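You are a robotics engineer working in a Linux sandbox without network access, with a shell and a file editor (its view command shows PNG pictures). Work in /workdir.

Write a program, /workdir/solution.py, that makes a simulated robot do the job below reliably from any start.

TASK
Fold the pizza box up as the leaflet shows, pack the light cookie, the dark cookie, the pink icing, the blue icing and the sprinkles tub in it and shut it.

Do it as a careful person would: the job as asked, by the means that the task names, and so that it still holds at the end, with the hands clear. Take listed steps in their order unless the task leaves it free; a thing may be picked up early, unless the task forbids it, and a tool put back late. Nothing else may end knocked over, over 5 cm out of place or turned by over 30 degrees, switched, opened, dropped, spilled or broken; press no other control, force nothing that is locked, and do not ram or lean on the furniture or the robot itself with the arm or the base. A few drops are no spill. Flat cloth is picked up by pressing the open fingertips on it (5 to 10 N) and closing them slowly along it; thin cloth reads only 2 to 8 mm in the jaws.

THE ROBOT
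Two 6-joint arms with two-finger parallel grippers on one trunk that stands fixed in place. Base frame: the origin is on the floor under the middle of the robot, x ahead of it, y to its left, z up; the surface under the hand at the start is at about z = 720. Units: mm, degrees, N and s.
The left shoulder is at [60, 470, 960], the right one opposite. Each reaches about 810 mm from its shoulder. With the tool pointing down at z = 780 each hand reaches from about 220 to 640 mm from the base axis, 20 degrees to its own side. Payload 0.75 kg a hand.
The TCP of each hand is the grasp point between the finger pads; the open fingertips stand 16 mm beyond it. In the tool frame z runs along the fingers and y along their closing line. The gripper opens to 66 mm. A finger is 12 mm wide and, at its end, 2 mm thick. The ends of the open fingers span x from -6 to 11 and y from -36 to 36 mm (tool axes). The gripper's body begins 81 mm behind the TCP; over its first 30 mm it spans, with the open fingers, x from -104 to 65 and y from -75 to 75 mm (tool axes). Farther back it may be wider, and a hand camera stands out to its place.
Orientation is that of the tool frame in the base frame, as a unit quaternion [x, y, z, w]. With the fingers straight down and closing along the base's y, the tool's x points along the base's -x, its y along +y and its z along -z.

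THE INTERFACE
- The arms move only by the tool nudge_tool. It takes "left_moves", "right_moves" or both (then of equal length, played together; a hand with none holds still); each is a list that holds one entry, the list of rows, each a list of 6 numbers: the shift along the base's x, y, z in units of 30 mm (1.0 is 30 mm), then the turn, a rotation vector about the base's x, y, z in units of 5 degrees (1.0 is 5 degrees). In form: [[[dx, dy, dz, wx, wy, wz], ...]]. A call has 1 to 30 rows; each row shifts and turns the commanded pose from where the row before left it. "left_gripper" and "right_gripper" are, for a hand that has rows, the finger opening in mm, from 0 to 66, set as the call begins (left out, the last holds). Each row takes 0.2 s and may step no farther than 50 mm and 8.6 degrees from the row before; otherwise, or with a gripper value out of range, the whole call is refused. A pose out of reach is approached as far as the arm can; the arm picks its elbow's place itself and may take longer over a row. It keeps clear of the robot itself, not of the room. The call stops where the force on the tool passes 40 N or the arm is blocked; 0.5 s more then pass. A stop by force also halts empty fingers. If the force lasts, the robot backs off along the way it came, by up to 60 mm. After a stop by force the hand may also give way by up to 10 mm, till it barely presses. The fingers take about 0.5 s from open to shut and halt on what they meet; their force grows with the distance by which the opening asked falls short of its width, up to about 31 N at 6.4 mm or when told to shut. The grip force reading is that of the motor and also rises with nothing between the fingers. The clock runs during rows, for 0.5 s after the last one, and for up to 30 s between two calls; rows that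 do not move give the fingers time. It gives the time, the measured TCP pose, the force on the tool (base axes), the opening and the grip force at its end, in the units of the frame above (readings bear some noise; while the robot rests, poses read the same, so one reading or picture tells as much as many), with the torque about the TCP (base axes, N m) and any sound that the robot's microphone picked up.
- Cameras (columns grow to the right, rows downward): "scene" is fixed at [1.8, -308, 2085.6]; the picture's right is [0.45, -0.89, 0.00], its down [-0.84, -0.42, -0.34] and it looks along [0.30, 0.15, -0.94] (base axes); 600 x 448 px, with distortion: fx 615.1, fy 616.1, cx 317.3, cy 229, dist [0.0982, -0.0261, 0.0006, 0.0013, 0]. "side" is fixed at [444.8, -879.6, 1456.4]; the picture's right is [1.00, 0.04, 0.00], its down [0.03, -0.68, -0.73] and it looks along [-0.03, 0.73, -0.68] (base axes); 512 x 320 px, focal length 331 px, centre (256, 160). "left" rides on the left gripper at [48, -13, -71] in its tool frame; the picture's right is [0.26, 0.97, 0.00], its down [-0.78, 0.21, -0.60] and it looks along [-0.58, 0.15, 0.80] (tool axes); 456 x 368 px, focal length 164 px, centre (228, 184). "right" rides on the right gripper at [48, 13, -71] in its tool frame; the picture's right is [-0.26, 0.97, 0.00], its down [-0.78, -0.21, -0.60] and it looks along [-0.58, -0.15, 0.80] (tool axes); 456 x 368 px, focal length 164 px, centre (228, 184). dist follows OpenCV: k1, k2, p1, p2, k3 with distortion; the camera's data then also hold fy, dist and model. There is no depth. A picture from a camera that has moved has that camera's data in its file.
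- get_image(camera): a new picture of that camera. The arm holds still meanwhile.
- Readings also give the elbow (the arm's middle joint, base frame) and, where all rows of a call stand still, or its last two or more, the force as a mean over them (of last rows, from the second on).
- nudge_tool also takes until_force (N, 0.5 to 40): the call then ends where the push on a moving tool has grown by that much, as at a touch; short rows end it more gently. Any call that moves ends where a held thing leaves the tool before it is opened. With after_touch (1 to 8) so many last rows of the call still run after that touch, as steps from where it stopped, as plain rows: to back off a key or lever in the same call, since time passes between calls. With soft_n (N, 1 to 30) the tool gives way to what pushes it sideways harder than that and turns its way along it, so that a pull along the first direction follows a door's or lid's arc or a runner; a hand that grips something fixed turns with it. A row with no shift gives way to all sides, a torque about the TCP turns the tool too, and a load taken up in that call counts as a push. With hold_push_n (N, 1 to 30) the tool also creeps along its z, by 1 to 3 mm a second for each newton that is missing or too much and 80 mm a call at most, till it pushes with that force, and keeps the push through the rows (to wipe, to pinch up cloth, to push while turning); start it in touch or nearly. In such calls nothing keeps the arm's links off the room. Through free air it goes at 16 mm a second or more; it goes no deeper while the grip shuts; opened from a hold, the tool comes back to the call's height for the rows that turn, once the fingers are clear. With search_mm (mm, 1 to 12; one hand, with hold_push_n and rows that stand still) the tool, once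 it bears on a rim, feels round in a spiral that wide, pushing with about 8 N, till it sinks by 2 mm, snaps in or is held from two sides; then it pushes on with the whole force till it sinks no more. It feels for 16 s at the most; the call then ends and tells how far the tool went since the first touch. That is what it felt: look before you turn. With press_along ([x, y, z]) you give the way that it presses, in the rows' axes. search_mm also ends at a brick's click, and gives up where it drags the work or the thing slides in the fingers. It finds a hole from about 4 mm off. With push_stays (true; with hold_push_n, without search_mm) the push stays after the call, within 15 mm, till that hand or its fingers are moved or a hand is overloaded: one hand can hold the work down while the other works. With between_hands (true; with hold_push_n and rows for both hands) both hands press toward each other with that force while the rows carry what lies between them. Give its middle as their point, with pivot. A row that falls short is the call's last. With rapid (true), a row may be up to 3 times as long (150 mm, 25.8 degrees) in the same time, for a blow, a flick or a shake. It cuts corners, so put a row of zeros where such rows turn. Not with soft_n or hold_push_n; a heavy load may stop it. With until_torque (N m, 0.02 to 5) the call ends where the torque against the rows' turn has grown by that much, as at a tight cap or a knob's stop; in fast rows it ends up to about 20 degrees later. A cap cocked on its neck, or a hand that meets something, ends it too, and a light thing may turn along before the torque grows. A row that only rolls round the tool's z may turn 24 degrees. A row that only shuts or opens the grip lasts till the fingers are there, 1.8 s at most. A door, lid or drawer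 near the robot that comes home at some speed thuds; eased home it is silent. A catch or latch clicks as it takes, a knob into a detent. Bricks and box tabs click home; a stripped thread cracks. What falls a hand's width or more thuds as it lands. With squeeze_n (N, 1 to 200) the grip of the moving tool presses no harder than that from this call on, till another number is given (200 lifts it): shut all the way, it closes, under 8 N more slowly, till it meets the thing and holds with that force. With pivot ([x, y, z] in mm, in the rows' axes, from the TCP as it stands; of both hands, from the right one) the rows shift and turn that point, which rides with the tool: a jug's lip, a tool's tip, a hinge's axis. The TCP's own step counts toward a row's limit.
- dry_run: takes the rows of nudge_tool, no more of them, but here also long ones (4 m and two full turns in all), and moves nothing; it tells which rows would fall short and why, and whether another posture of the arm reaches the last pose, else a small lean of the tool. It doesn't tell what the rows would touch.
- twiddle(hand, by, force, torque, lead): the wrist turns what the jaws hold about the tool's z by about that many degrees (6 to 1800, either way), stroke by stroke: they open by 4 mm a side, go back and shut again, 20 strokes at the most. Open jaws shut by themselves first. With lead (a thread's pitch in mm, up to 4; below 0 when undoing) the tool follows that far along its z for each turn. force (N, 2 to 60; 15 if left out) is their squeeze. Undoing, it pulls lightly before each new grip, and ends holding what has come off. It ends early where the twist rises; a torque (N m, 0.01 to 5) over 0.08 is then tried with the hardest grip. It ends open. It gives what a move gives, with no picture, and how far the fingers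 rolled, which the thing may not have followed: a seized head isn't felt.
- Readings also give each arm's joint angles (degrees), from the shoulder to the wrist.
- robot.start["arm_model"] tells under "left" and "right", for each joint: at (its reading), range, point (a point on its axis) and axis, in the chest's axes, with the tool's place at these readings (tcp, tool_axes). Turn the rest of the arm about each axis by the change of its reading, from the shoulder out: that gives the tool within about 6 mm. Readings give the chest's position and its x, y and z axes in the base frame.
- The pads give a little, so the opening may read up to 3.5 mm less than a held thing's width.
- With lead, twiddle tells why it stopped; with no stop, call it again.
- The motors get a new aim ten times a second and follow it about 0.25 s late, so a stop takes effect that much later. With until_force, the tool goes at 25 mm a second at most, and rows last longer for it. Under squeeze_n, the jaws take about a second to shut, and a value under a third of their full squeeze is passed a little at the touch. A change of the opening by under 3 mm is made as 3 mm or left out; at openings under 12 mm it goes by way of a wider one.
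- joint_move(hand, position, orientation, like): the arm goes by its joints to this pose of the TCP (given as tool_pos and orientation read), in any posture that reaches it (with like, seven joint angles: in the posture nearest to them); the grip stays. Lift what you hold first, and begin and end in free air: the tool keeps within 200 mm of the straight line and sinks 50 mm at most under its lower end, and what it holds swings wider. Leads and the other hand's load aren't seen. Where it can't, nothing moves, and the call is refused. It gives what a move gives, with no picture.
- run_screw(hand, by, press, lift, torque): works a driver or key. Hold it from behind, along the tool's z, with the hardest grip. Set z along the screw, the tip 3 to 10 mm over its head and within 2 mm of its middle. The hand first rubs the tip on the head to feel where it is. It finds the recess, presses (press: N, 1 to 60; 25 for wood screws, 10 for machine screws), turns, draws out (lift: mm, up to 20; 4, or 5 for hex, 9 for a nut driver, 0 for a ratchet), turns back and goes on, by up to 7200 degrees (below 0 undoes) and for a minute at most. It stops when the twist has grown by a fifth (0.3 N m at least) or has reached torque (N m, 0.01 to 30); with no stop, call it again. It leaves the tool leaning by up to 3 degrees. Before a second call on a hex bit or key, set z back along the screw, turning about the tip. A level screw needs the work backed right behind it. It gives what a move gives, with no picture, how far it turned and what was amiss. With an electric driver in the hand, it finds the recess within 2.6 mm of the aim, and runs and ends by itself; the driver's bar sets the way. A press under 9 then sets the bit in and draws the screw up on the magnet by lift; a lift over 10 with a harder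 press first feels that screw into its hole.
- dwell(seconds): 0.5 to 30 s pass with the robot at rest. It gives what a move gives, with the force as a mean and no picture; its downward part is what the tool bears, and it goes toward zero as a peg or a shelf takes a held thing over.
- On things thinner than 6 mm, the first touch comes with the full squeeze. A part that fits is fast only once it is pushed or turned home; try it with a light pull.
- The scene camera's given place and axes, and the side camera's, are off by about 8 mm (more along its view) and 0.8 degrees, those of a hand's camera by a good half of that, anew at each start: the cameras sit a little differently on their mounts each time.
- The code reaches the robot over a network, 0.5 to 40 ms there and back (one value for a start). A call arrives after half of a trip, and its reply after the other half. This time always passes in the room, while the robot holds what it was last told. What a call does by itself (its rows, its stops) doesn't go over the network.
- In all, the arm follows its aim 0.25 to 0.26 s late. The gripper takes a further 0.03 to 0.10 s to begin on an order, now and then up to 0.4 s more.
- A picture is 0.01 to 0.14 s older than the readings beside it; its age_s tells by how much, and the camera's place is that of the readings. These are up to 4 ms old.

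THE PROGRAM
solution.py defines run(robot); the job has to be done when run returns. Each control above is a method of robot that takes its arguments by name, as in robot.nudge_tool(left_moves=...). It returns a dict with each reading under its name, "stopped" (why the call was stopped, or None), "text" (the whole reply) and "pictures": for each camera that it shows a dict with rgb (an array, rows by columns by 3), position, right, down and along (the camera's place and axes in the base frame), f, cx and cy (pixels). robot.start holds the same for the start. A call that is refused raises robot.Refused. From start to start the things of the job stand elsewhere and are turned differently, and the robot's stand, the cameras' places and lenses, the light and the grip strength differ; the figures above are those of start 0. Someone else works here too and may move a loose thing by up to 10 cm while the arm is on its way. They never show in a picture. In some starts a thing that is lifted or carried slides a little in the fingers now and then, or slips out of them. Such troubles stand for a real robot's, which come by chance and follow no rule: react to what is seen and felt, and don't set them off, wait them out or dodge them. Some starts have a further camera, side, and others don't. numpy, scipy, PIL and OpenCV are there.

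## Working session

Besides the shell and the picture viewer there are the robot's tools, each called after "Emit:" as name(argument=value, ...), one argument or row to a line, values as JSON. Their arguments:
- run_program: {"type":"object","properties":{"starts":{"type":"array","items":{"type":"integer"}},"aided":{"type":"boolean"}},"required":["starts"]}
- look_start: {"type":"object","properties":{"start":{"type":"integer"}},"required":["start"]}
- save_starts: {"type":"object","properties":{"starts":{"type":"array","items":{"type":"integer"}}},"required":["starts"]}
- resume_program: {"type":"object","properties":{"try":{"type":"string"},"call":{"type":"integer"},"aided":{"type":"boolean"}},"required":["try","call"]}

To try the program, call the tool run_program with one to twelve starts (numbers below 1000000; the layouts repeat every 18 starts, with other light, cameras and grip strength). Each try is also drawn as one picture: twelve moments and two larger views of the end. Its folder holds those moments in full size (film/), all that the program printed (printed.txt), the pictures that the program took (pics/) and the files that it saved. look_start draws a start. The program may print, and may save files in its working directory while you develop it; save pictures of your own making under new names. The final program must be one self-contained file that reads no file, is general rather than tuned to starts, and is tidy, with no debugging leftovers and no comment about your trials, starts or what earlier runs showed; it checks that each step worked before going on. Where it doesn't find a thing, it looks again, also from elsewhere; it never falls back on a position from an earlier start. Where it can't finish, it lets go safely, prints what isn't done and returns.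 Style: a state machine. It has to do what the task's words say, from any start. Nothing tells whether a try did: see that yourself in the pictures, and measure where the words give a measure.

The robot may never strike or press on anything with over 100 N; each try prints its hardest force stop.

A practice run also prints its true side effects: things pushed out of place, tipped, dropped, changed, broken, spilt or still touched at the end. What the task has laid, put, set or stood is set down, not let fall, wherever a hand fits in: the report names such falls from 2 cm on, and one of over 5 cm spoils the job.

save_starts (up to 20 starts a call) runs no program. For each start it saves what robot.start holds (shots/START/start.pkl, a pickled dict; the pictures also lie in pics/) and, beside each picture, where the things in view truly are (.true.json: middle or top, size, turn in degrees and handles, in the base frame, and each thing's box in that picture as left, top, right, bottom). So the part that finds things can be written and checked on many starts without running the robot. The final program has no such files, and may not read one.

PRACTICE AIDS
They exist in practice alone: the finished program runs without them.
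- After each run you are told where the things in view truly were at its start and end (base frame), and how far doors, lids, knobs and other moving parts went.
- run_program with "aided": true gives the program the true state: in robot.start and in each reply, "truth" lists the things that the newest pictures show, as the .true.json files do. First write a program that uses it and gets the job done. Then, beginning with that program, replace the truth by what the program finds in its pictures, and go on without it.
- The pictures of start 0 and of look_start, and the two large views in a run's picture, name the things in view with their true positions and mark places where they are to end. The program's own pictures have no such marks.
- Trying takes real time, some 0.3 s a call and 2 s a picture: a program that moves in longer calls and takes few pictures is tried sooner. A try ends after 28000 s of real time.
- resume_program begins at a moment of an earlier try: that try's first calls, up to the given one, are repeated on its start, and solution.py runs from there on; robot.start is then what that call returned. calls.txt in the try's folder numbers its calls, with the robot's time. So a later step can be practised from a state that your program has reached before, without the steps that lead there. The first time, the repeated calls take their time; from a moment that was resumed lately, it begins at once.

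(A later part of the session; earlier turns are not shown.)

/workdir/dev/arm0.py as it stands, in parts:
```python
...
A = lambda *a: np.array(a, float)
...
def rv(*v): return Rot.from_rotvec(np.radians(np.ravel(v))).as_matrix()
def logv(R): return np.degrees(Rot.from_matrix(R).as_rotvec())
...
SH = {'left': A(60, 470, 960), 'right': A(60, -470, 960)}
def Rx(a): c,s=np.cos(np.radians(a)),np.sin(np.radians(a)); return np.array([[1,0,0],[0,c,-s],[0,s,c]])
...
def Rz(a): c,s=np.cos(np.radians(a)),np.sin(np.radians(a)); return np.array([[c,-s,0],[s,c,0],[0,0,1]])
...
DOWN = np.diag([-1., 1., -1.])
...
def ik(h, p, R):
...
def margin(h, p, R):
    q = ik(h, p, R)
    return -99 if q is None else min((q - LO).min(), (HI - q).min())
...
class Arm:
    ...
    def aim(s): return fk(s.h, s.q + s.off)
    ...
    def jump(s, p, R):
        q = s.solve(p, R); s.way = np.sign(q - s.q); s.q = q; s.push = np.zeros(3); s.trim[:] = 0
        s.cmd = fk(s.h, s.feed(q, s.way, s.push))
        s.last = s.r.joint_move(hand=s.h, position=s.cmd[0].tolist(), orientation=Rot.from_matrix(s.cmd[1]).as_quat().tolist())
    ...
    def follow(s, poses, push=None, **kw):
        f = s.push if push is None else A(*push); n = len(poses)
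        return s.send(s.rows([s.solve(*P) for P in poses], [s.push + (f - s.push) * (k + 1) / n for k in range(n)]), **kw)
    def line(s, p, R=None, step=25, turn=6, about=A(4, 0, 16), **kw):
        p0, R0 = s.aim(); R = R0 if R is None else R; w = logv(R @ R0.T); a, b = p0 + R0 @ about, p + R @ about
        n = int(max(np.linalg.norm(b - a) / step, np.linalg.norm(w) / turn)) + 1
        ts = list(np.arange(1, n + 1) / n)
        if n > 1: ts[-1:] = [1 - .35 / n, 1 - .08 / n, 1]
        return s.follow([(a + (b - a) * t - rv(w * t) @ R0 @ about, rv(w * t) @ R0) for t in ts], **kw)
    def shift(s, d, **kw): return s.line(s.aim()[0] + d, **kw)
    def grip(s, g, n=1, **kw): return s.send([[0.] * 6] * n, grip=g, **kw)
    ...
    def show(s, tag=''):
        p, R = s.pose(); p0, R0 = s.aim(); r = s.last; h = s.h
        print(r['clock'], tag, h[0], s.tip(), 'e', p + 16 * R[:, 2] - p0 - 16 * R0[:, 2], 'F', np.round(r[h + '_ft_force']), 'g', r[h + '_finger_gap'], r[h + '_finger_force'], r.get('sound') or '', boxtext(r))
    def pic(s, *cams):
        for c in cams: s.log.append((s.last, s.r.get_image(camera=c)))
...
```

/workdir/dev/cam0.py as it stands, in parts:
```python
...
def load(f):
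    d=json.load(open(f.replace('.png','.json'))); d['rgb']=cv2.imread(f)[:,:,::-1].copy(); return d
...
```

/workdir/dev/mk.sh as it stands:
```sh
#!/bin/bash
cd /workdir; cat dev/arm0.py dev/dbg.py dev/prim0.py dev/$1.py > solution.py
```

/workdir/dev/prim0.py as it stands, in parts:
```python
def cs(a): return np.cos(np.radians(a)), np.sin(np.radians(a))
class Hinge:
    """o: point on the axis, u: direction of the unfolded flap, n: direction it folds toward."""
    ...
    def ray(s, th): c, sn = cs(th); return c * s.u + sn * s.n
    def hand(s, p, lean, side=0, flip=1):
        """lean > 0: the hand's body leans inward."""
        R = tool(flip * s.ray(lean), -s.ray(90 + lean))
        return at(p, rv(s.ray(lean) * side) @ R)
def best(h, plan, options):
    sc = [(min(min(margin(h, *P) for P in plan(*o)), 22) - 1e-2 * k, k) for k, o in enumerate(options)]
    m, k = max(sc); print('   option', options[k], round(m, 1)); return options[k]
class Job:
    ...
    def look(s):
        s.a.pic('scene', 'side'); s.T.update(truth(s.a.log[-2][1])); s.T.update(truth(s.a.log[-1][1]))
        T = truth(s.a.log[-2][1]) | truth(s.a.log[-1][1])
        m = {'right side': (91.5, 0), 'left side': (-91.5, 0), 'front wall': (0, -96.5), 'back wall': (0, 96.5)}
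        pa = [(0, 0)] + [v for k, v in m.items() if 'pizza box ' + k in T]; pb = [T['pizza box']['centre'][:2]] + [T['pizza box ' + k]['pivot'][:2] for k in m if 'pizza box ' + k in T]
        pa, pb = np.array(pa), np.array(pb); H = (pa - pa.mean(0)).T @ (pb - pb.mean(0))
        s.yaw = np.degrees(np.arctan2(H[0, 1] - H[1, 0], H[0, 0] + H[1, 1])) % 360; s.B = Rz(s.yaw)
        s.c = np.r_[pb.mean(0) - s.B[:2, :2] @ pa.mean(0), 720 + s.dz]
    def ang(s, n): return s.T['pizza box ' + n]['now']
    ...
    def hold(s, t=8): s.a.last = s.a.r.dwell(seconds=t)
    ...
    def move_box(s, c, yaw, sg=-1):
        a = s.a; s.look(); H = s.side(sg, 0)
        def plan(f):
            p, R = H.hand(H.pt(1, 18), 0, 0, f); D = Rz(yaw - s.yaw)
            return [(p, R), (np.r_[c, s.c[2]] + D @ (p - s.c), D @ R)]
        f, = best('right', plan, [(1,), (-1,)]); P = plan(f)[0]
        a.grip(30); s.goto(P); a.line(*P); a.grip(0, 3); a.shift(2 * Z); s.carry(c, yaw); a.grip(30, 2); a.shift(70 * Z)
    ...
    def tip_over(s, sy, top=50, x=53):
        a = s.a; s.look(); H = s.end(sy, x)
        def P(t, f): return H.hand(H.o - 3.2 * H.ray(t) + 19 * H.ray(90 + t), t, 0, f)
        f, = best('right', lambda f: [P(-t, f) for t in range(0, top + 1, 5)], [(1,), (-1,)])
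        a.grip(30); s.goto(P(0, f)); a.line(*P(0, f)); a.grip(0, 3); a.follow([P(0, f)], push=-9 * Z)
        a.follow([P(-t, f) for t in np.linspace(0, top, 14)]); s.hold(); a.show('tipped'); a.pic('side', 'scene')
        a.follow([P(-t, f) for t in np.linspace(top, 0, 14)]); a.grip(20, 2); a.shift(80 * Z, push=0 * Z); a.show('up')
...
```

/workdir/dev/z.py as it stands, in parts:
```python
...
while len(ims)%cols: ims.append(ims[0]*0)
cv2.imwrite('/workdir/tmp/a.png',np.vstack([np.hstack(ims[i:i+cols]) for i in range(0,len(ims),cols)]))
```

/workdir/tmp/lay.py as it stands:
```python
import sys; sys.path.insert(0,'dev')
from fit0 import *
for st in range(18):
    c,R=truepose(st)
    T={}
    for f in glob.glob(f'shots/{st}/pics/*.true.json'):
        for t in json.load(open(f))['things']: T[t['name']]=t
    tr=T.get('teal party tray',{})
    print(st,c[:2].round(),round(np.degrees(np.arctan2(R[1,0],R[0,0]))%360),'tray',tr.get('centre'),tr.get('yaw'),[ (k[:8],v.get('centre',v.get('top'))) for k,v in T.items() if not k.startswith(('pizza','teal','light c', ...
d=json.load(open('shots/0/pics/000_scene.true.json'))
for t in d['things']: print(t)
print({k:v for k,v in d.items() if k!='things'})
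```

Emit:
resume_program(
  try="031_start13",
  call=246,
  aided=true,
)

```text
start 13: the program ran to its end; ended at 448 s after 17 calls; force stops 0; side effects: none; picture: runs/032_start13/film.png
truly, at the start (base frame, mm): pizza box middle [358.0, -161.0, 721.0], turned -180.0 degrees; light cookie middle [331.0, 256.0, 732.0], turned -92.0 degrees; pizza box inside top [358.0, -163.0, 723.0], turned -180.0 degrees; dark cookie middle [341.0, 179.0, 732.0], turned -72.0 degrees; pink icing middle [418.0, 253.0, 735.0], turned -92.0 degrees; blue icing middle [426.0, 176.0, 735.0], turned -92.0 degrees; sprinkles tub middle [500.0, 212.0, 735.0], turned -92.0 degrees; pizza box right front ear middle [242.0, -39.0, 721.0], turned to -0.0 degrees (shut 90.0, open 0.0); pizza box front wall middle [358.0, -40.0, 721.0], turned to -0.0 degrees (shut 90.0, open 0.0); pizza box wall top middle [358.0, -13.0, 721.0], turned to -0.0 degrees (shut 90.0, open 0.0); pizza box inner wall middle [358.0, 14.0, 721.0], turned to 0.0 degrees (shut 90.0, open 0.0); pizza box right side middle [243.0, -162.0, 721.0], turned to 0.0 degrees (shut 90.0, open 0.0); teal party tray middle [412.0, 215.0, 725.0], turned -92.0 degrees; pizza box left front ear middle [473.0, -38.0, 721.0], turned to -0.0 degrees (shut 90.0, open 0.0); pizza box left side middle [474.0, -161.0, 721.0], turned to 0.0 degrees (shut 90.0, open 0.0); pizza box right back ear middle [243.0, -282.0, 721.0], turned to 0.0 degrees (shut 90.0, open 0.0)
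truly, at the end (base frame, mm): pizza box middle [407.0, -397.0, 722.0], turned 172.0 degrees; light cookie middle [331.0, 256.0, 732.0], turned -92.0 degrees; pizza box inside top [407.0, -398.0, 723.0], turned 172.0 degrees; dark cookie middle [341.0, 179.0, 732.0], turned -72.0 degrees; pink icing middle [418.0, 253.0, 735.0], turned -92.0 degrees; blue icing middle [426.0, 176.0, 735.0], turned -92.0 degrees; sprinkles tub middle [500.0, 212.0, 735.0], turned -92.0 degrees; pizza box wall top middle [420.0, -304.0, 770.0], turned to 83.5 degrees (shut 90.0, open 0.0); pizza box inner wall middle [420.0, -308.0, 747.0], turned to 95.6 degrees (shut 90.0, open 0.0); pizza box front wall middle [420.0, -301.0, 746.0], turned to 89.4 degrees (shut 90.0, open 0.0); pizza box left side middle [498.0, -409.0, 746.0], turned to 88.9 degrees (shut 90.0, open 0.0); pizza box right side middle [316.0, -384.0, 746.0], turned to 88.9 degrees (shut 90.0, open 0.0); pizza box right back ear middle [330.0, -483.0, 746.0], turned to 82.9 degrees (shut 90.0, open 0.0); pizza box left back ear middle [460.0, -508.0, 746.0], turned to 67.3 degrees (shut 90.0, open 0.0); pizza box back wall middle [391.0, -516.0, 721.0], turned to -0.0 degrees (shut 90.0, open 0.0); teal party tray middle [412.0, 215.0, 725.0], turned -92.0 degrees
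truly, parts that move: pizza box right front ear turns from 90 (shut) to 0 (open) degrees: -0 at the start, -0 to -0 on the way, -0 at the end; pizza box front wall turns from 90 (shut) to 0 (open) degrees: -0 at the start, -0 to 90.5 on the way, 89.4 at the end; pizza box wall top turns from 90 (shut) to 0 (open) degrees: -0 at the start, -0 to 83.5 on the way, 83.5 at the end; pizza box inner wall turns from 90 (shut) to 0 (open) degrees: 0 at the start, 0 to 108.1 on the way, 95.6 at the end; pizza box right side turns from 90 (shut) to 0 (open) degrees: 0 at the start, 0 to 89.6 on the way, 88.9 at the end; pizza box left front ear turns from 90 (shut) to 0 (open) degrees: -0 at the start, -0 to -0 on the way, -0 at the end; pizza box left side turns from 90 (shut) to 0 (open) degrees: 0 at the start, 0 to 89.6 on the way, 88.9 at the end; pizza box right back ear turns from 90 (shut) to 0 (open) degrees: 0 at the start, 0 to 82.9 on the way, 82.9 at the end
restored /workdir/runs/031_start13/state.pkl 433.9
435.4 3 r [ 420.4 -302.5  740.3] e [-0.2  0.2 -0.6] F [ 6.  4. -6.] g 8.4 32.1  | [408.0, -396.0, 722.0] 172.0 t0 iw=105.3 fw=90.5 wt=75.0 ls=88.6 rs=88.6 rbe=82.9 lbe=67.3
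436.7 6 r [ 420.7 -302.8  740.3] e [ 0.1 -0.  -0.6] F [13.  5. -4.] g 8.9 32.9  | [408.0, -396.0, 722.0] 172.0 t0 iw=102.3 fw=90.5 wt=78.1 ls=88.7 rs=88.7 rbe=82.9 lbe=67.3
  HEARD 437.4 heard: click, click
437.4 9 r [ 420.6 -302.4  741.7] e [-0.   0.3  0.8] F [12.  6. -2.] g 9.6 33.0  | [408.0, -396.0, 723.0] 172.0 t1 iw=100.6 fw=90.5 wt=79.9 ls=88.8 rs=88.8 rbe=82.9 lbe=67.3 bw=0.9
438.8 12 r [ 421.1 -302.4  743.3] e [0.5 0.4 2.5] F [10.  7. -1.] g 10.8 32.8  | [408.0, -396.0, 724.0] 172.0 t1 iw=99.7 fw=90.5 wt=80.8 ls=88.8 rs=88.8 rbe=82.9 lbe=67.3 bw=1.5
440.1 15 r [ 421.5 -301.9  743.7] e [0.9 0.9 2.9] F [10.  5.  1.] g 12.5 33.1  | [408.0, -396.0, 724.0] 172.0 t2 iw=99.2 fw=90.5 wt=81.3 ls=88.9 rs=88.9 rbe=82.9 lbe=67.3 bw=1.7
441.0 30 r [ 421.8 -303.8  743.6] e [ 1.2 -1.1  2.8] F [ 5.  2. -3.] g 30.5 0.0  | [408.0, -396.0, 722.0] 172.0 t0 iw=98.1 fw=89.5 wt=81.0 ls=88.9 rs=88.9 rbe=82.9 lbe=67.3
442.6 up r [ 421.  -302.8  791.2] e [ 0.4 -0.1  0.3] F [ -2.  -2. -10.] g 30.5 0.0  | [408.0, -396.0, 722.0] 172.0 t0 wt=81.0 iw=98.1 fw=89.5 ls=88.9 rs=88.9 rbe=82.9 lbe=67.3
444.6 over r [ 420.7 -304.6  775.8] e [ 0.2 -0.8 -0.5] F [3. 2. 5.] g 0.0 22.6  | [408.0, -396.0, 722.0] 172.0 t0 wt=81.0 iw=98.1 fw=89.5 ls=88.9 rs=88.9 rbe=82.9 lbe=67.3
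445.3 5 r [ 420.5 -305.3  774.3] e [ 0.  -1.5  0.1] F [ 1.  1. 13.] g 0.0 23.6  | [408.0, -396.0, 722.0] 172.0 t0 wt=81.0 iw=98.1 fw=89.5 ls=88.9 rs=88.9 rbe=82.9 lbe=67.3
446.0 10 r [ 420.5 -305.3  774.2] e [ 0.  -1.5 -0. ] F [-2. -2. 13.] g 0.0 23.0  | [408.0, -396.0, 722.0] 172.0 t0 wt=81.2 iw=97.8 fw=89.5 ls=88.9 rs=88.9 rbe=82.9 lbe=67.3
446.8 18 r [ 420.5 -305.5  774. ] e [-0.  -1.7 -0.3] F [-1. -1. 15.] g 0.0 22.5  | [408.0, -396.0, 722.0] 172.0 t0 wt=83.4 iw=95.7 fw=89.5 ls=88.9 rs=88.9 rbe=82.9 lbe=67.3
447.7 up r [ 423.  -304.6  793.5] e [ 2.5 -0.9 -0.7] F [-3. -1. -8.] g 0.0 23.0  | [407.0, -397.0, 722.0] 172.0 t0 wt=83.5 iw=95.6 fw=89.4 ls=88.9 rs=88.9 rbe=82.9 lbe=67.3
```

```bash
cd /workdir; cat runs/032*/calls.txt | tail -3; cat dev/arm0.py dev/prim0.py > tmp/lib.py; cat > tmp/reach.py <<'E'
exec(open('tmp/lib.py').read())
def wingplan(c,yaw,sg,b,f,s0=25,w0=35,top=147,sy=250):
    B=Rz(yaw); out=[]
    for sl,w,back in [(s0,w0,50),(s0,w0,0),(s0/2,60,0),(0,90,0),(0,110,0),(0,130,0),(0,top,0),(s0,85,0),(s0,85,50)]:
        L=B@Rx(sl); H=Hinge(np.r_[c,721.5]+B@A(0,96.5,0)+L@A(sg*86.6,sy-96.5,0),sg*L[:,0],L[:,2])
        p,R=H.hand(H.o+22*H.ray(w),w-90,b,f); out.append((p-back*R[:,2],R))
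    return out
def flapplan(c,yaw,sg,b,f,s0=25,top=147):
    B=Rz(yaw); out=[]
    for sl,w,back in [(s0,10,50),(s0,10,0),(s0/2,50,0),(0,90,0),(0,110,0),(0,130,0),(0,top,0),(s0,85,0),(s0,85,50)]:
        L=B@Rx(sl); H=Hinge(np.r_[c,721.5]+B@A(0,96.5,0)+L@A(0,327-96.5,0),L[:,1],L[:,2])
        p,R=H.hand(H.o+22*H.ray(w),w-90,b,f); out.append((p-back*R[:,2],R))
    return out
for yaw in (150,165,180,195,210):
  print('yaw',yaw)
  for cy in (-200,-260,-320,-380):
    row=''
    for cx in (320,360,400,440,480):
        for pl,sg in ((wingplan,1),(wingplan,-1),(flapplan,0)):
            m=max(min(margin('right',*P) for P in pl(A(cx,cy),yaw,sg,b,f)) for b in (0,12,-12,22,-22) for f in (1,-1))
            row+='%4d'%m
        row+=' |'
    print(cy,row)
E
python3 tmp/reach.py; python3 tmp/lay.py | head -40
```

```text
261 446.0 s nudge_tool
262 446.8 s nudge_tool
263 447.7 s nudge_tool
yaw 150
-200   17  12  13 |  21   4  19 |  21   1  20 |  20  -4  20 |  17  -7  17 |
-260    7   7  18 |  13   4  23 |  20   3  21 |  19  -2  21 |  17  -4  18 |
-320    0   7  24 |   7   8  23 |  13  11  23 |  18   5  22 |  16  -7  19 |
-380   -3  15  20 |   0  12  24 |   5   6  24 |  12  -3  21 |  14 -99  19 |
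yaw 165
-200   15   6  22 |  20  10  23 |  17   4  20 |  15 -99  17 |  12 -99  17 |
-260    7  10  23 |  10   9  24 |  15   0  21 |  14 -99  18 |  11 -99  19 |
-320   -2  13  24 |   1   5  23 |   7  -7  22 |  12 -99  21 |  10 -99  19 |
-380    0   8  16 |  -2  -1  15 |   2 -99  18 |   5 -99  22 |   9 -99  19 |
yaw 180
-200   10   3  23 |  14 -14  20 |  12 -99  21 |   8 -99  18 |   2 -99  14 |
-260    0   2  21 |   5 -99  18 |   8 -99  22 |   9 -99  19 |   3 -99  16 |
-320    0   0  13 |   0 -99  16 |   1 -99  17 |   4 -99  14 |   3 -99  13 |
-380   11  -3  11 |  10 -99   9 |   6 -99   6 |   2 -99   7 |   2 -99   7 |
yaw 195
-200    5 -99  20 |   5 -99  20 |   7 -99  16 |   0 -99  15 |  -8 -99   9 |
-260    3 -99  16 |   6 -99  13 |   2 -99   8 |   2 -99  10 |  -5 -99   1 |
-320   11 -11   8 |   8 -99   2 |   2 -99   5 |   2 -99  -3 |  -4 -99   0 |
-380   11  -6  -3 |   9 -99   0 |   4 -99  -8 |   0 -99 -99 |  -6 -99 -99 |
yaw 210
-200    4 -99   7 |   1 -99   8 |   0 -99  -2 |  -9 -99  -3 | -99 -99 -99 |
-260    7 -99   1 |   4 -99   1 |  -4 -99  -4 |  -7 -99 -99 | -99 -99 -99 |
-320    9 -99   0 |   7 -99  -7 |   1 -99 -99 |  -2 -99 -99 | -16 -99 -99 |
-380    9  -8  -2 |   8 -99 -99 |   2 -99 -99 |  -2 -99 -99 | -15 -99 -99 |
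0 [ 364. -161.] 161 tray [415.0, 155.0, 725.0] -90.0 []
1 [ 375. -151.] 146 tray [415.0, 171.0, 725.0] -92.0 []
2 [ 408. -250.] 148 tray [412.0, 59.0, 725.0] -86.0 []
3 [ 413. -246.] 165 tray [448.0, 111.0, 725.0] 82.0 []
4 [ 411. -230.] 166 tray [362.0, 96.0, 725.0] -94.0 []
5 [ 317. -239.] 213 tray None None []
6 [ 516. -304.] 189 tray None None [('lighting', [585.0, 565.0, 767.0])]
7 [ 494. -320.] 206 tray [415.0, 55.0, 725.0] -90.0 []
8 [ 401. -181.] 153 tray [365.0, 167.0, 725.0] -95.0 []
9 [ 454. -261.] 170 tray [365.0, 105.0, 725.0] -90.0 []
10 [ 393. -168.] 194 tray [383.0, 139.0, 725.0] 88.0 []
11 [ 306. -295.] 175 tray [365.0, 55.0, 725.0] -90.0 []
12 [ 442. -243.] 148 tray [466.0, 105.0, 725.0] -100.0 []
13 [ 358. -161.] 180 tray [412.0, 215.0, 725.0] -92.0 []
14 [ 443. -316.] 189 tray None None []
15 [ 383. -336.] 171 tray [416.0, 1.0, 725.0] -100.0 []
16 [ 307. -263.] 158 tray [360.0, 106.0, 725.0] -94.0 []
17 [ 302. -185.] 183 tray [419.0, 167.0, 725.0] -108.0 []
{'name': 'pizza box', 'centre': [364.0, -161.0, 721.0], 'size': [183.0, 193.0, 3.0], 'yaw': 161.0, 'tilt': 0, 'foot_top_z': [720.0, 723.0], 'box': [281, 232, 398, 329]}
{'name': 'light cookie', 'centre': [333.0, 193.0, 732.0], 'size': [54.0, 54.0, 16.0], 'yaw': -90.0, 'tilt': 0, 'foot_top_z': [724.0, 740.0], 'box': [186, 204, 210, 226]}
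{'name': 'pizza box inside', 'top': [363.0, -163.0, 723.0], 'size': [156.0, 156.0], 'yaw': 161.0}
{'name': 'dark cookie', 'centre': [345.0, 117.0, 732.0], 'size': [54.0, 54.0, 16.0], 'yaw': -70.0, 'tilt': 0, 'foot_top_z': [724.0, 740.0], 'box': [216, 213, 240, 237]}
{'name': 'pink icing', 'centre': [420.0, 193.0, 735.0], 'size': [42.0, 42.0, 23.0], 'yaw': -90.0, 'tilt': 0, 'foot_top_z': [724.0, 747.0], 'box': [206, 174, 226, 193]}
{'name': 'blue icing', 'centre': [430.0, 117.0, 735.0], 'size': [42.0, 42.0, 23.0], 'yaw': -90.0, 'tilt': 0, 'foot_top_z': [724.0, 747.0], 'box': [237, 184, 255, 203]}
{'name': 'sprinkles tub', 'centre': [503.0, 155.0, 735.0], 'size': [42.0, 42.0, 23.0], 'yaw': -90.0, 'tilt': 0, 'foot_top_z': [724.0, 747.0], 'box': [238, 153, 256, 172]}
{'name': 'teal party tray', 'centre': [415.0, 155.0, 725.0], 'size': [170.0, 270.0, 10.0], 'yaw': -90.0, 'tilt': 0, 'foot_top_z': [720.0, 730.0], 'box': [170, 135, 287, 257]}
{'name': 'pizza box right side', 'centre': [255.0, -124.0, 721.0], 'moves': 'turns', 'axis': [0.32, 0.95, 0.0], 'pivot': [277.0, -132.0, 721.0], 'now': 0.0, 'shut_open': [90.0, 0.0], 'box': [266, 270, 339, 344]}
{'name': 'pizza box front wall', 'centre': [403.0, -47.0, 721.0], 'moves': 'turns', 'axis': [0.95, -0.32, 0.0], 'pivot': [395.0, -70.0, 721.0], 'now': -0.0, 'shut_open': [90.0, 0.0], 'box': [266, 227, 306, 269]}
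{'name': 'pizza box right front ear', 'centre': [294.0, -8.0, 721.0], 'handles': [[305.0, 12.0, 721.0]], 'moves': 'turns', 'axis': [0.95, -0.32, 0.0], 'pivot': [284.0, -36.0, 721.0], 'now': -0.0, 'shut_open': [90.0, 0.0], 'box': [252, 253, 281, 283]}
{'name': 'pizza box wall top', 'centre': [412.0, -21.0, 721.0], 'moves': 'turns', 'axis': [0.95, -0.32, 0.0], 'pivot': [411.0, -24.0, 721.0], 'now': -0.0, 'shut_open': [90.0, 0.0], 'box': [266, 225, 298, 253]}
{'name': 'pizza box inner wall', 'centre': [420.0, 4.0, 721.0], 'handles': [[425.0, 19.0, 721.0]], 'moves': 'turns', 'axis': [0.95, -0.32, 0.0], 'pivot': [413.0, -18.0, 721.0], 'now': 0.0, 'shut_open': [90.0, 0.0], 'box': [253, 216, 293, 252]}
{'name': 'pizza box back wall', 'centre': [325.0, -276.0, 721.0], 'moves': 'turns', 'axis': [-0.95, 0.32, 0.0], 'pivot': [333.0, -253.0, 721.0], 'now': -0.0, 'shut_open': [90.0, 0.0], 'box': [340, 274, 413, 346]}
{'name': 'pizza box left side', 'centre': [474.0, -199.0, 721.0], 'moves': 'turns', 'axis': [-0.32, -0.95, 0.0], 'pivot': [451.0, -191.0, 721.0], 'now': 0.0, 'shut_open': [90.0, 0.0], 'box': [341, 205, 411, 272]}
{'name': 'pizza box right back ear', 'centre': [216.0, -238.0, 721.0], 'handles': [[213.0, -259.0, 721.0]], 'moves': 'turns', 'axis': [-0.95, 0.32, 0.0], 'pivot': [224.0, -212.0, 721.0], 'now': 0.0, 'shut_open': [90.0, 0.0], 'box': [324, 329, 356, 358]}
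{'time_s': 0.0}
```

```bash
cd /workdir; cat >> dev/prim0.py <<'E'
    def lidhinge(s, sg, sl, sy=250):
        L = s.B @ Rx(sl); o = s.P(0, 96.5, 1.5)
        return Hinge(o + L @ A(sg * 86.6, sy - 96.5, 0), sg * L[:, 0], L[:, 2]) if sg else Hinge(o + L @ A(0, 230.5, 0), L[:, 1], L[:, 2])
    def lidflap(s, sg, top=147, r=22, rest=85):
        a = s.a; s.look(); s0 = s.ang('back wall'); w0 = 33 if sg else 8
        def P(sl, w, b, f, back=0, r=r):
            H = s.lidhinge(sg, sl); p, R = H.hand(H.o + r * H.ray(w), w - 90, b, f); return p - back * R[:, 2], R
        def plan(b, f):
            H = s.lidhinge(sg, s0); p, R = H.hand(H.o + r * H.ray(w0 / 3), w0 - 90, b, f)
            return [(p - 50 * R[:, 2] + 25 * Z, R), (p - 40 * R[:, 2], R), (p, R)] + [P(s0 * (1 - u), w0 + (90 - w0) * u, b, f) for u in np.linspace(0, 1, 12)] + [P(0, w, b, f) for w in np.linspace(90, top, 13)[1:]]
        b, f = best('right', plan, [(b, f) for b in (0, 12, -12, 22, -22) for f in (1, -1)]); Ps = plan(b, f)
        a.grip(56); a.jump(*Ps[0]); a.line(*Ps[1]); a.line(*Ps[2]); a.show('at'); a.line(*Ps[3], grip=0); a.grip(0, 2); a.show('shut'); a.grip(7, 2); a.grip(0, 2); a.show('again')
        a.follow(Ps[4:15]); a.show('90'); a.pic('side')
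        a.follow(Ps[15:], push=-3 * Z); s.hold(10); a.show('over'); a.pic('side')
        a.follow([P(0, w, b, f) for w in np.linspace(top, rest, 10)] + [P(sl, rest, b, f) for sl in np.linspace(0, s0, 6)], push=0 * Z); a.show('back')
        a.grip(36, 2); a.shift(-60 * a.aim()[1][:, 2]); a.show('out')
E
cat > dev/e7.py <<'E'
def run(robot):
    s = Job(robot); a = s.a
    a.shift(40 * Z); s.move_box((360, -235), 157, 1); s.tip_over(1); s.lidflap(1); s.lidflap(-1); s.lidflap(0)
E
dev/mk.sh e7
```

```text
(no output)
```

Emit:
resume_program(
  try="032_start13",
  call=263,
  aided=true,
)

```text
start 13: the program crashed; ended at 485 s after 29 calls; force stops 0; side effects: none; picture: runs/033_start13/film.png
truly, at the start (base frame, mm): pizza box middle [358.0, -161.0, 721.0], turned -180.0 degrees; light cookie middle [331.0, 256.0, 732.0], turned -92.0 degrees; pizza box inside top [358.0, -163.0, 723.0], turned -180.0 degrees; dark cookie middle [341.0, 179.0, 732.0], turned -72.0 degrees; pink icing middle [418.0, 253.0, 735.0], turned -92.0 degrees; blue icing middle [426.0, 176.0, 735.0], turned -92.0 degrees; sprinkles tub middle [500.0, 212.0, 735.0], turned -92.0 degrees; pizza box right front ear middle [242.0, -39.0, 721.0], turned to -0.0 degrees (shut 90.0, open 0.0); pizza box front wall middle [358.0, -40.0, 721.0], turned to -0.0 degrees (shut 90.0, open 0.0); pizza box wall top middle [358.0, -13.0, 721.0], turned to -0.0 degrees (shut 90.0, open 0.0); pizza box inner wall middle [358.0, 14.0, 721.0], turned to 0.0 degrees (shut 90.0, open 0.0); pizza box right side middle [243.0, -162.0, 721.0], turned to 0.0 degrees (shut 90.0, open 0.0); teal party tray middle [412.0, 215.0, 725.0], turned -92.0 degrees; pizza box left front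 ear middle [473.0, -38.0, 721.0], turned to -0.0 degrees (shut 90.0, open 0.0); pizza box left side middle [474.0, -161.0, 721.0], turned to 0.0 degrees (shut 90.0, open 0.0); pizza box right back ear middle [243.0, -282.0, 721.0], turned to 0.0 degrees (shut 90.0, open 0.0)
truly, at the end (base frame, mm): pizza box middle [345.0, -233.0, 721.0], turned 161.0 degrees; light cookie middle [331.0, 256.0, 732.0], turned -92.0 degrees; pizza box inside top [344.0, -234.0, 723.0], turned 161.0 degrees; dark cookie middle [341.0, 179.0, 732.0], turned -72.0 degrees; pink icing middle [418.0, 253.0, 735.0], turned -92.0 degrees; blue icing middle [426.0, 176.0, 735.0], turned -92.0 degrees; sprinkles tub middle [500.0, 212.0, 735.0], turned -92.0 degrees; pizza box right back ear middle [253.0, -302.0, 745.0], turned to 85.0 degrees (shut 90.0, open 0.0); pizza box back wall middle [305.0, -347.0, 722.0], turned to 1.9 degrees (shut 90.0, open 0.0); pizza box left back ear middle [374.0, -349.0, 746.0], turned to 74.6 degrees (shut 90.0, open 0.0); pizza box right side middle [259.0, -203.0, 746.0], turned to 91.2 degrees (shut 90.0, open 0.0); pizza box lid middle [267.0, -456.0, 724.0], turned to -1.2 degrees (shut 90.0, open 0.0); pizza box right lid wing middle [166.0, -424.0, 724.0], turned to 0.3 degrees (shut 90.0, open 0.0); pizza box left side middle [432.0, -263.0, 746.0], turned to 88.3 degrees (shut 90.0, open 0.0); pizza box wall top middle [376.0, -144.0, 770.0], turned to 74.9 degrees (shut 90.0, open 0.0); pizza box inner wall middle [374.0, -148.0, 748.0], turned to 103.9 degrees (shut 90.0, open 0.0)
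truly, parts that move: pizza box right front ear turns from 90 (shut) to 0 (open) degrees: -0 at the start, -0 to -0 on the way, -0 at the end; pizza box front wall turns from 90 (shut) to 0 (open) degrees: -0 at the start, -0 to 90.5 on the way, 89.6 at the end; pizza box wall top turns from 90 (shut) to 0 (open) degrees: -0 at the start, -0 to 83.5 on the way, 74.9 at the end; pizza box inner wall turns from 90 (shut) to 0 (open) degrees: 0 at the start, 0 to 108.1 on the way, 103.9 at the end; pizza box right side turns from 90 (shut) to 0 (open) degrees: 0 at the start, 0 to 91.7 on the way, 91.2 at the end; pizza box left front ear turns from 90 (shut) to 0 (open) degrees: -0 at the start, -0 to -0 on the way, -0 at the end; pizza box left side turns from 90 (shut) to 0 (open) degrees: 0 at the start, 0 to 89.6 on the way, 88.3 at the end; pizza box right back ear turns from 90 (shut) to 0 (open) degrees: 0 at the start, 0 to 94.3 on the way, 85 at the end
 157.0 t1 rs=89.2 rbe=82.9 iw=95.6 wt=83.5 fw=89.4 ls=88.9 lbe=67.3
   option (-1,) -1.6
STOP  [1.9, 9.8, 31.5]
right_moment: [-1.23, 0.7, -0.45]
right_finger_gap: 11.3
right_finger_force: 33.2
right_joint angles: [11.5, 27.0, 0.0, 159.1, 125.7, 47.4, -97.4]
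right_elbow: [245.1, -432.0, 1200.0]
right hand out of reach, approached as far as the arm can: row 13 (row 13: the arm would meet the robot's body; short 
479.3 tipped r [ 265.3 -305.5  745.3] e [-1.   4.6  6.3] F [ 1.  3. 25.] g 8.2 33.0  | [345.0, -235.0, 768.0] 160.0 t25 rbe=86.2 bw=18.5 rs=91.5 lbe=74.8 l=6.8 ls=87.9 iw=103.1 wt=75.8
STOP e: [0.8, 1.7, 22.6]
right_moment: [-0.12, 0.55, -0.05]
right_finger_gap: 7.4
right_finger_force: 33.1
right_joint angles: [11.0, 27.5, 0.0, 159.4, 126.0, 47.5, -97.5]
right_elbow: [248.1, -434.0, 1199.1]
right hand out of reach, approached as far as the arm can: row 2 (row 2: the arm would meet the robot's body; short 
483.5 up r [ 265.4 -304.5  828.2] e [-7.1 -8.8  4.9] F [11. -0. -8.] g 21.1 0.1  | [345.0, -233.0, 721.0] 161.0 t0 rbe=85.0 bw=1.9 lbe=74.6 rs=91.2 l=-1.2 ls=88.3 wt=74.9 iw=103.9
   option (22, 1) 9.1
Traceback (most recent call last):
  File "solution.py", line 318, in run
    a.shift(40 * Z); s.move_box((360, -235), 157, 1); s.tip_over(1); s.lidflap(1); s.lidflap(-1); s.lidflap(0)
                                                                     ~~~~~~~~~^^^
  File "solution.py", line 311, in lidflap
    a.grip(56); a.jump(*Ps[0]); a.line(*Ps[1]); a.line(*Ps[2]); a.show('at'); a.line(*Ps[3], grip=0); a.grip(0, 2); a.show('shut'); a.grip(7, 2); a.grip(0, 2); a.show('again')
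                ~~~~~~^^^^^^^^
  File "solution.py", line 136, in g
    r = f(s, *a, **k)
  File "solution.py", line 64, in jump
    s.last = s.r.joint_move(hand=s.h, position=s.cmd[0].tolist(), orientation=Rot.from_matrix(s.cmd[1]).as_quat().tolist())
             ~~~~~~~~~~~~~~^^^^^^^^^^^^^^^^^^^^^^^^^^^^^^^^^^^^^^^^^^^^^^^^^^^^^^^^^^^^^^^^^^^^^^^^^^^^^^^^^^^^^^^^^^^^^^^^
  File "solution.py", line 149, in g
    r = _f(**k)
Refused: it found no way there; nothing moved
```

```bash
cd /workdir; cat > dev/e7.py <<'E'
def run(robot):
    s = Job(robot); rng = np.random.default_rng(0); out = []
    for a in (s.a, s.b):
        sg = 1 if a.h == 'right' else -1
        p0, R0 = a.cmd
        k = 0
        while k < (170 if sg > 0 else 50):
            az = sg * rng.uniform(-35, 88); d = A(*cs(az), 0); t = rng.uniform(0, 65); ta = rng.uniform(0, 360)
            R = rv(A(*cs(ta), 0) * t) @ Rz(az + rng.uniform(-170, 170)) @ DOWN; r0 = 470
            p = SH[a.h] * A(1, 1, 0) + r0 * d + rng.uniform(735, 900) * Z
            if margin(a.h, p, R) < 3: continue
            k += 1
            rows = [np.r_[(p - p0) / 30, logv(R @ R0.T) / 5].tolist()] + [np.r_[-d * 12 / 30, 0, 0, 0].tolist()] * 29
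            try: r = robot.dry_run(**{a.h + '_moves': [rows]})
            except robot.Refused as e: r = {'text': 'REF ' + str(e)}
            out.append((a.h, p, R, d, r['text']))
    pickle.dump(out, open('dry.pkl', 'wb'))
    for o in out[:3]: print(o[-1][:400])
E
dev/mk.sh e7
```

```text
(no output)
```

Emit:
run_program(
  starts=[13],
  aided=true,
)

```text
start 13: the program ran to its end; ended at 4 s after 220 calls; force stops 0; side effects: none; picture: runs/034_start13/film.png
truly, at the start (base frame, mm): pizza box middle [358.0, -161.0, 721.0], turned -180.0 degrees; light cookie middle [331.0, 256.0, 732.0], turned -92.0 degrees; pizza box inside top [358.0, -163.0, 723.0], turned -180.0 degrees; dark cookie middle [341.0, 179.0, 732.0], turned -72.0 degrees; pink icing middle [418.0, 253.0, 735.0], turned -92.0 degrees; blue icing middle [426.0, 176.0, 735.0], turned -92.0 degrees; sprinkles tub middle [500.0, 212.0, 735.0], turned -92.0 degrees; pizza box right front ear middle [242.0, -39.0, 721.0], turned to -0.0 degrees (shut 90.0, open 0.0); pizza box front wall middle [358.0, -40.0, 721.0], turned to -0.0 degrees (shut 90.0, open 0.0); pizza box wall top middle [358.0, -13.0, 721.0], turned to -0.0 degrees (shut 90.0, open 0.0); pizza box inner wall middle [358.0, 14.0, 721.0], turned to 0.0 degrees (shut 90.0, open 0.0); pizza box right side middle [243.0, -162.0, 721.0], turned to 0.0 degrees (shut 90.0, open 0.0); teal party tray middle [412.0, 215.0, 725.0], turned -92.0 degrees; pizza box left front ear middle [473.0, -38.0, 721.0], turned to -0.0 degrees (shut 90.0, open 0.0); pizza box left side middle [474.0, -161.0, 721.0], turned to 0.0 degrees (shut 90.0, open 0.0); pizza box right back ear middle [243.0, -282.0, 721.0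], turned to 0.0 degrees (shut 90.0, open 0.0)
truly, at the end (base frame, mm): pizza box middle [358.0, -161.0, 721.0], turned -180.0 degrees; light cookie middle [331.0, 256.0, 732.0], turned -92.0 degrees; pizza box inside top [358.0, -163.0, 723.0], turned -180.0 degrees; dark cookie middle [341.0, 179.0, 732.0], turned -72.0 degrees; pink icing middle [418.0, 253.0, 735.0], turned -92.0 degrees; blue icing middle [426.0, 176.0, 735.0], turned -92.0 degrees; sprinkles tub middle [500.0, 212.0, 735.0], turned -92.0 degrees; pizza box right front ear middle [242.0, -39.0, 721.0], turned to -0.0 degrees (shut 90.0, open 0.0); pizza box front wall middle [358.0, -40.0, 721.0], turned to -0.0 degrees (shut 90.0, open 0.0); pizza box wall top middle [358.0, -13.0, 721.0], turned to -0.0 degrees (shut 90.0, open 0.0); pizza box inner wall middle [358.0, 14.0, 721.0], turned to 0.0 degrees (shut 90.0, open 0.0); pizza box right side middle [243.0, -162.0, 721.0], turned to 0.0 degrees (shut 90.0, open 0.0); teal party tray middle [412.0, 215.0, 725.0], turned -92.0 degrees; pizza box left front ear middle [473.0, -38.0, 721.0], turned to -0.0 degrees (shut 90.0, open 0.0); pizza box left side middle [474.0, -161.0, 721.0], turned to 0.0 degrees (shut 90.0, open 0.0); pizza box right back ear middle [243.0, -282.0, 721.0], turned to 0.0 degrees (shut 90.0, open 0.0)
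truly, parts that move: pizza box right front ear turns from 90 (shut) to 0 (open) degrees: -0 at the start, -0 to -0 on the way, -0 at the end; pizza box front wall turns from 90 (shut) to 0 (open) degrees: -0 at the start, -0 to -0 on the way, -0 at the end; pizza box wall top turns from 90 (shut) to 0 (open) degrees: -0 at the start, -0 to -0 on the way, -0 at the end; pizza box inner wall turns from 90 (shut) to 0 (open) degrees: 0 at the start, 0 to 0 on the way, 0 at the end; pizza box right side turns from 90 (shut) to 0 (open) degrees: 0 at the start, 0 to 0 on the way, 0 at the end; pizza box left front ear turns from 90 (shut) to 0 (open) degrees: -0 at the start, -0 to -0 on the way, -0 at the end; pizza box left side turns from 90 (shut) to 0 (open) degrees: 0 at the start, 0 to 0 on the way, 0 at the end; pizza box right back ear turns from 90 (shut) to 0 (open) degrees: 0 at the start, 0 to 0 on the way, 0 at the end
right hand would fall short: row 27, 28, 29, 30 (row 27: the arm would meet the robot's body; short by 9.0 mm and 0.0 degrees; no clear posture reaches the last pose from here; it does with the tool turned by [-13.0, 7.0, 3.0] degrees about the base axes)
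right hand would fall short: row 30 (row 30: the arm would meet the robot's body; short by 10.0 mm and 0.0 degrees; no clear posture reaches the last pose from here)
right hand would fall short: row 11, 12, 13, 14, 15, 16, 17, 18, 19, 20, 21, 22, 23, 24, 25, 26, 27, 28, 29, 30 (row 11: the arm would meet the robot's body; short by 13.0 mm and 0.0 degrees; no clear posture reaches the last pose from here)
```

```bash
cd /workdir; cat > tmp/body.py <<'E'
exec(open('tmp/lib.py').read())
import re, collections
out=pickle.load(open('runs/034_start13/dry.pkl','rb'))
C=collections.Counter(); rows=[]
for h,p,R,d,t in out:
    m=re.search(r'\(row (\d+): ([^;]*);(?: short by ([\d.]+) mm)?',t)
    if not m: C[t[:40]]+=1; continue
    C[re.sub(r'[\d.]+','',m[2])[:50]]+=1
    k=int(m[1])
    if 'body' in m[2] and k>2:
        pp=p-d*(12*(k-1)-min(float(m[3] or 6),12)); q=ik(h,pp,R); w=pp-199.8*R[:,2]-SH[h]
        rows.append((h,pp-SH[h],R,q,w))
print(C)
rows.sort(key=lambda r:r[3][2])
for h,pp,R,q,w in rows[::3]: print(h[0],pp.round(),'q',q.round(),'w',round(np.hypot(*w[:2])),round(w[2]),'r',round(np.hypot(*pp[:2])))
pickle.dump(rows,open('tmp/body.pkl','wb'))
E
python3 tmp/body.py
```

```text
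Counter({"the arm would meet the robot's body": 196, 'joint  at its end ( is at the shoulder)': 17, 'every row is in reach': 5, "the arm can't take that pose from this posture": 1, 'the arm would meet the other arm': 1})
r [ 228.  296. -210.] q [ 61.  43.  94. -16.  71. -81.] w 455 -37 r 374
r [ 161.  397. -143.] q [ 68.  27. 100.  -1.  52.  36.] w 427 57 r 428
l [ 147. -270. -218.] q [-51.  37. 110. -18.  61. 101.] w 390 -47 r 307
r [ 151.  329. -105.] q [ 65.  13. 115.  -0.  52. 159.] w 361 95 r 362
r [ 184.  366. -165.] q [ 71.  23. 117. -34.  32. 129.] w 365 21 r 410
r [ 107.  304. -100.] q [  49.   16.  121.   41.   67. -111.] w 345 52 r 322
r [ 233.  349. -205.] q [ 67.  30. 125. -95.  22.  78.] w 328 -40 r 420
r [ 212.  -99. -223.] q [-59.  42. 128.  47.  63.   4.] w 297 -114 r 234
r [ 154.  254. -160.] q [ 27.  29. 129.  58.  65. -84.] w 311 -47 r 297
r [ 150.  121. -163.] q [ 12.  27. 131.  28.  70.  14.] w 300 -38 r 193
l [ 179. -217. -122.] q [-70.   7. 135.  38.  50.  13.] w 282 53 r 281
r [ 140.   -1. -124.] q [ 33.  22. 138. -23.  79.  90.] w 271 -25 r 140
r [ 158.    4. -127.] q [ 18.  10. 138. -14.  69. -55.] w 269 29 r 158
r [ 145.  105. -119.] q [  24.    3.  139.   12.   64. -129.] w 260 58 r 179
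r [ 138.   77. -110.] q [ 23.   2. 140.   5.  68.  83.] w 256 63 r 158
r [148.  45. -95.] q [ -23.   12.  141.   30.   80. -131.] w 255 14 r 155
r [ 151.   30. -188.] q [  2.  18. 142.   9.  50.  32.] w 251 -17 r 154
r [ 146.  -98. -180.] q [-42.  14. 143.  10.  47. -69.] w 250 3 r 176
l [ 158.   -5. -210.] q [ 15.  23. 144. -20.  43. 124.] w 241 -38 r 158
r [ 191.  209. -208.] q [ 44.  17. 144.  37.   9.   6.] w 242 -13 r 283
l [ 186.  121. -211.] q [ 42.  17. 145. -23.  25.  -7.] w 237 -15 r 222
l [ 187. -129. -212.] q [ -34.   16.  146.   -3.   20. -158.] w 232 -12 r 227
l [ 146.  -61. -111.] q [  7.  -0. 147. -26.  64. -39.] w 224 50 r 158
r [ 138.   41. -225.] q [-12.  28. 147.  33.  39. -30.] w 218 -62 r 144
l [ 222.  -32. -221.] q [-11.  17. 148.  10.  16. 133.] w 225 -21 r 224
l [145. -19. -75.] q [ -50.   -6.  149.   31.   75. -129.] w 209 66 r 146
l [ 184.   20. -223.] q [ 13.  18. 149. -18.  23. -36.] w 215 -27 r 185
r [ 126.  102. -102.] q [-16.  13. 150.  44.  74. -91.] w 211 -10 r 162
r [ 111.  120. -101.] q [  18.  -11.  152.   28.   58. -104.] w 192 75 r 164
l [138.  63. -88.] q [ 36. -22. 152. -10.  58.  66.] w 173 108 r 152
r [ 160.   82. -138.] q [ 31.  -7. 152.  -6.  40.  79.] w 194 61 r 180
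l [ 146. -109. -149.] q [-42.  -4. 152.   8.  37. -65.] w 196 50 r 182
l [ 167. -131. -137.] q [-36.  -9. 153.  -5.  29. -81.] w 190 62 r 212
l [ 201.   18. -216.] q [  8.  14. 154. -19.  11. 142.] w 195 -17 r 202
r [ 198.  -29. -214.] q [ -4.  13. 154. -23.  12. 132.] w 193 -15 r 200
r [112. 128. -84.] q [ -2.  -5. 155.  45.  69.  52.] w 185 45 r 170
r [166. -31. -96.] q [ 22. -16. 155. -33.  55. 158.] w 171 80 r 169
l [  77. -119.  -85.] q [-53. -29. 155.  -3.  56.  50.] w 147 114 r 142
r [ 39. 147. -95.] q [ 71. -26. 156.   4.  51. -53.] w 152 105 r 152
r [ 119.  102. -100.] q [ 42. -25. 156.  -2.  48. 168.] w 153 100 r 157
r [ 161.   -3. -117.] q [ 48.   1. 156. -45.  60. 105.] w 181 22 r 161
r [ 172.  -44. -130.] q [-43.  -9. 157.  38.  44. -80.] w 172 50 r 178
r [149.  32. -86.] q [-32. -17. 157.  36.  64. -43.] w 163 74 r 152
r [127.  58. -66.] q [   8.  -39.  157.   13.   59. -158.] w 121 129 r 140
r [113. 109. -70.] q [ 50. -39. 158.  -6.  51. -53.] w 120 126 r 157
r [ 62. 117. -64.] q [107. -32. 158. -30.  70.  36.] w 134 109 r 132
r [ 155.  -95. -123.] q [-32. -19. 158.   1.  32. -51.] w 154 74 r 182
r [ 153.   36. -155.] q [ 19.  -8. 159.  -8.  32.  37.] w 164 44 r 157
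l [137.  88. -71.] q [ 27. -41. 160.   6.  47.  42.] w 111 122 r 163
l [ 164.   14. -161.] q [  7.  -7. 160.  -5.  26. -11.] w 159 39 r 165
l [187.  71. -85.] q [ 47. -29. 162. -45.  38. -85.] w 125 86 r 200
r [125. -47. -80.] q [-42. -43. 163.  18.  54. -14.] w 99 112 r 134
l [ 212.  -10. -138.] q [  7. -14. 164. -55.  13. 125.] w 135 44 r 212
r [ 182.  125. -110.] q [ 19. -21. 164.  62.  20.  69.] w 127 60 r 221
r [185.  90. -85.] q [ 25. -36. 165.   1.  20. 110.] w 104 87 r 206
r [184.  93. -82.] q [-19. -20. 168.  74.  50. -97.] w 112 49 r 206
r [ 180.  -45. -128.] q [-26. -24. 169.  44.  17. -32.] w 104 52 r 185
l [228.  81. -82.] q [ 10. -21. 175. 158.  31. -40.] w 79 31 r 242
```

```bash
cd /workdir; cat > tmp/body2.py <<'E'
exec(open('tmp/lib.py').read())
import cv2
rows=pickle.load(open('tmp/body.pkl','rb'))
KP=np.array([(4,33,16),(4,-33,16),(0,75,-90),(0,-75,-90),(-104,0,-95),(65,0,-90),(0,0,-200)],float)
im=np.full((800,1400,3),255,np.uint8)
cols=[(0,0,0),(0,0,0),(255,0,0),(255,0,0),(0,0,255),(0,160,0),(200,0,200)]
for h,pp,R,q,w in rows:
    P=pp+SH[h]+KP@R.T; k=P[:,0].argmin(); 
    P[:,1]=abs(P[:,1])
    cv2.circle(im,(int(P[k,0]*2),int(800-(P[k,2]-680)*1.8)),3,cols[k],-1 if P[k,1]<330 else 1)
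    cv2.circle(im,(700+int(P[k,0]*2),int(P[k,1])),3,cols[k],-1 if P[k,2]<900 else 1)
for x in range(0,350,50):
    for o in (0,700): cv2.line(im,(o+2*x,0),(o+2*x,800),(200,200,200)); cv2.putText(im,str(x),(o+2*x,790),0,.4,(0,0,0))
for z in range(700,1100,50): cv2.putText(im,str(z),(0,int(800-(z-680)*1.8)),0,.4,(0,0,0))
for y in range(0,800,100): cv2.putText(im,str(y),(700,y+5),0,.4,(0,0,0))
cv2.imwrite('tmp/a.png',im)
E
python3 tmp/body2.py
```

```text
(no output)
```

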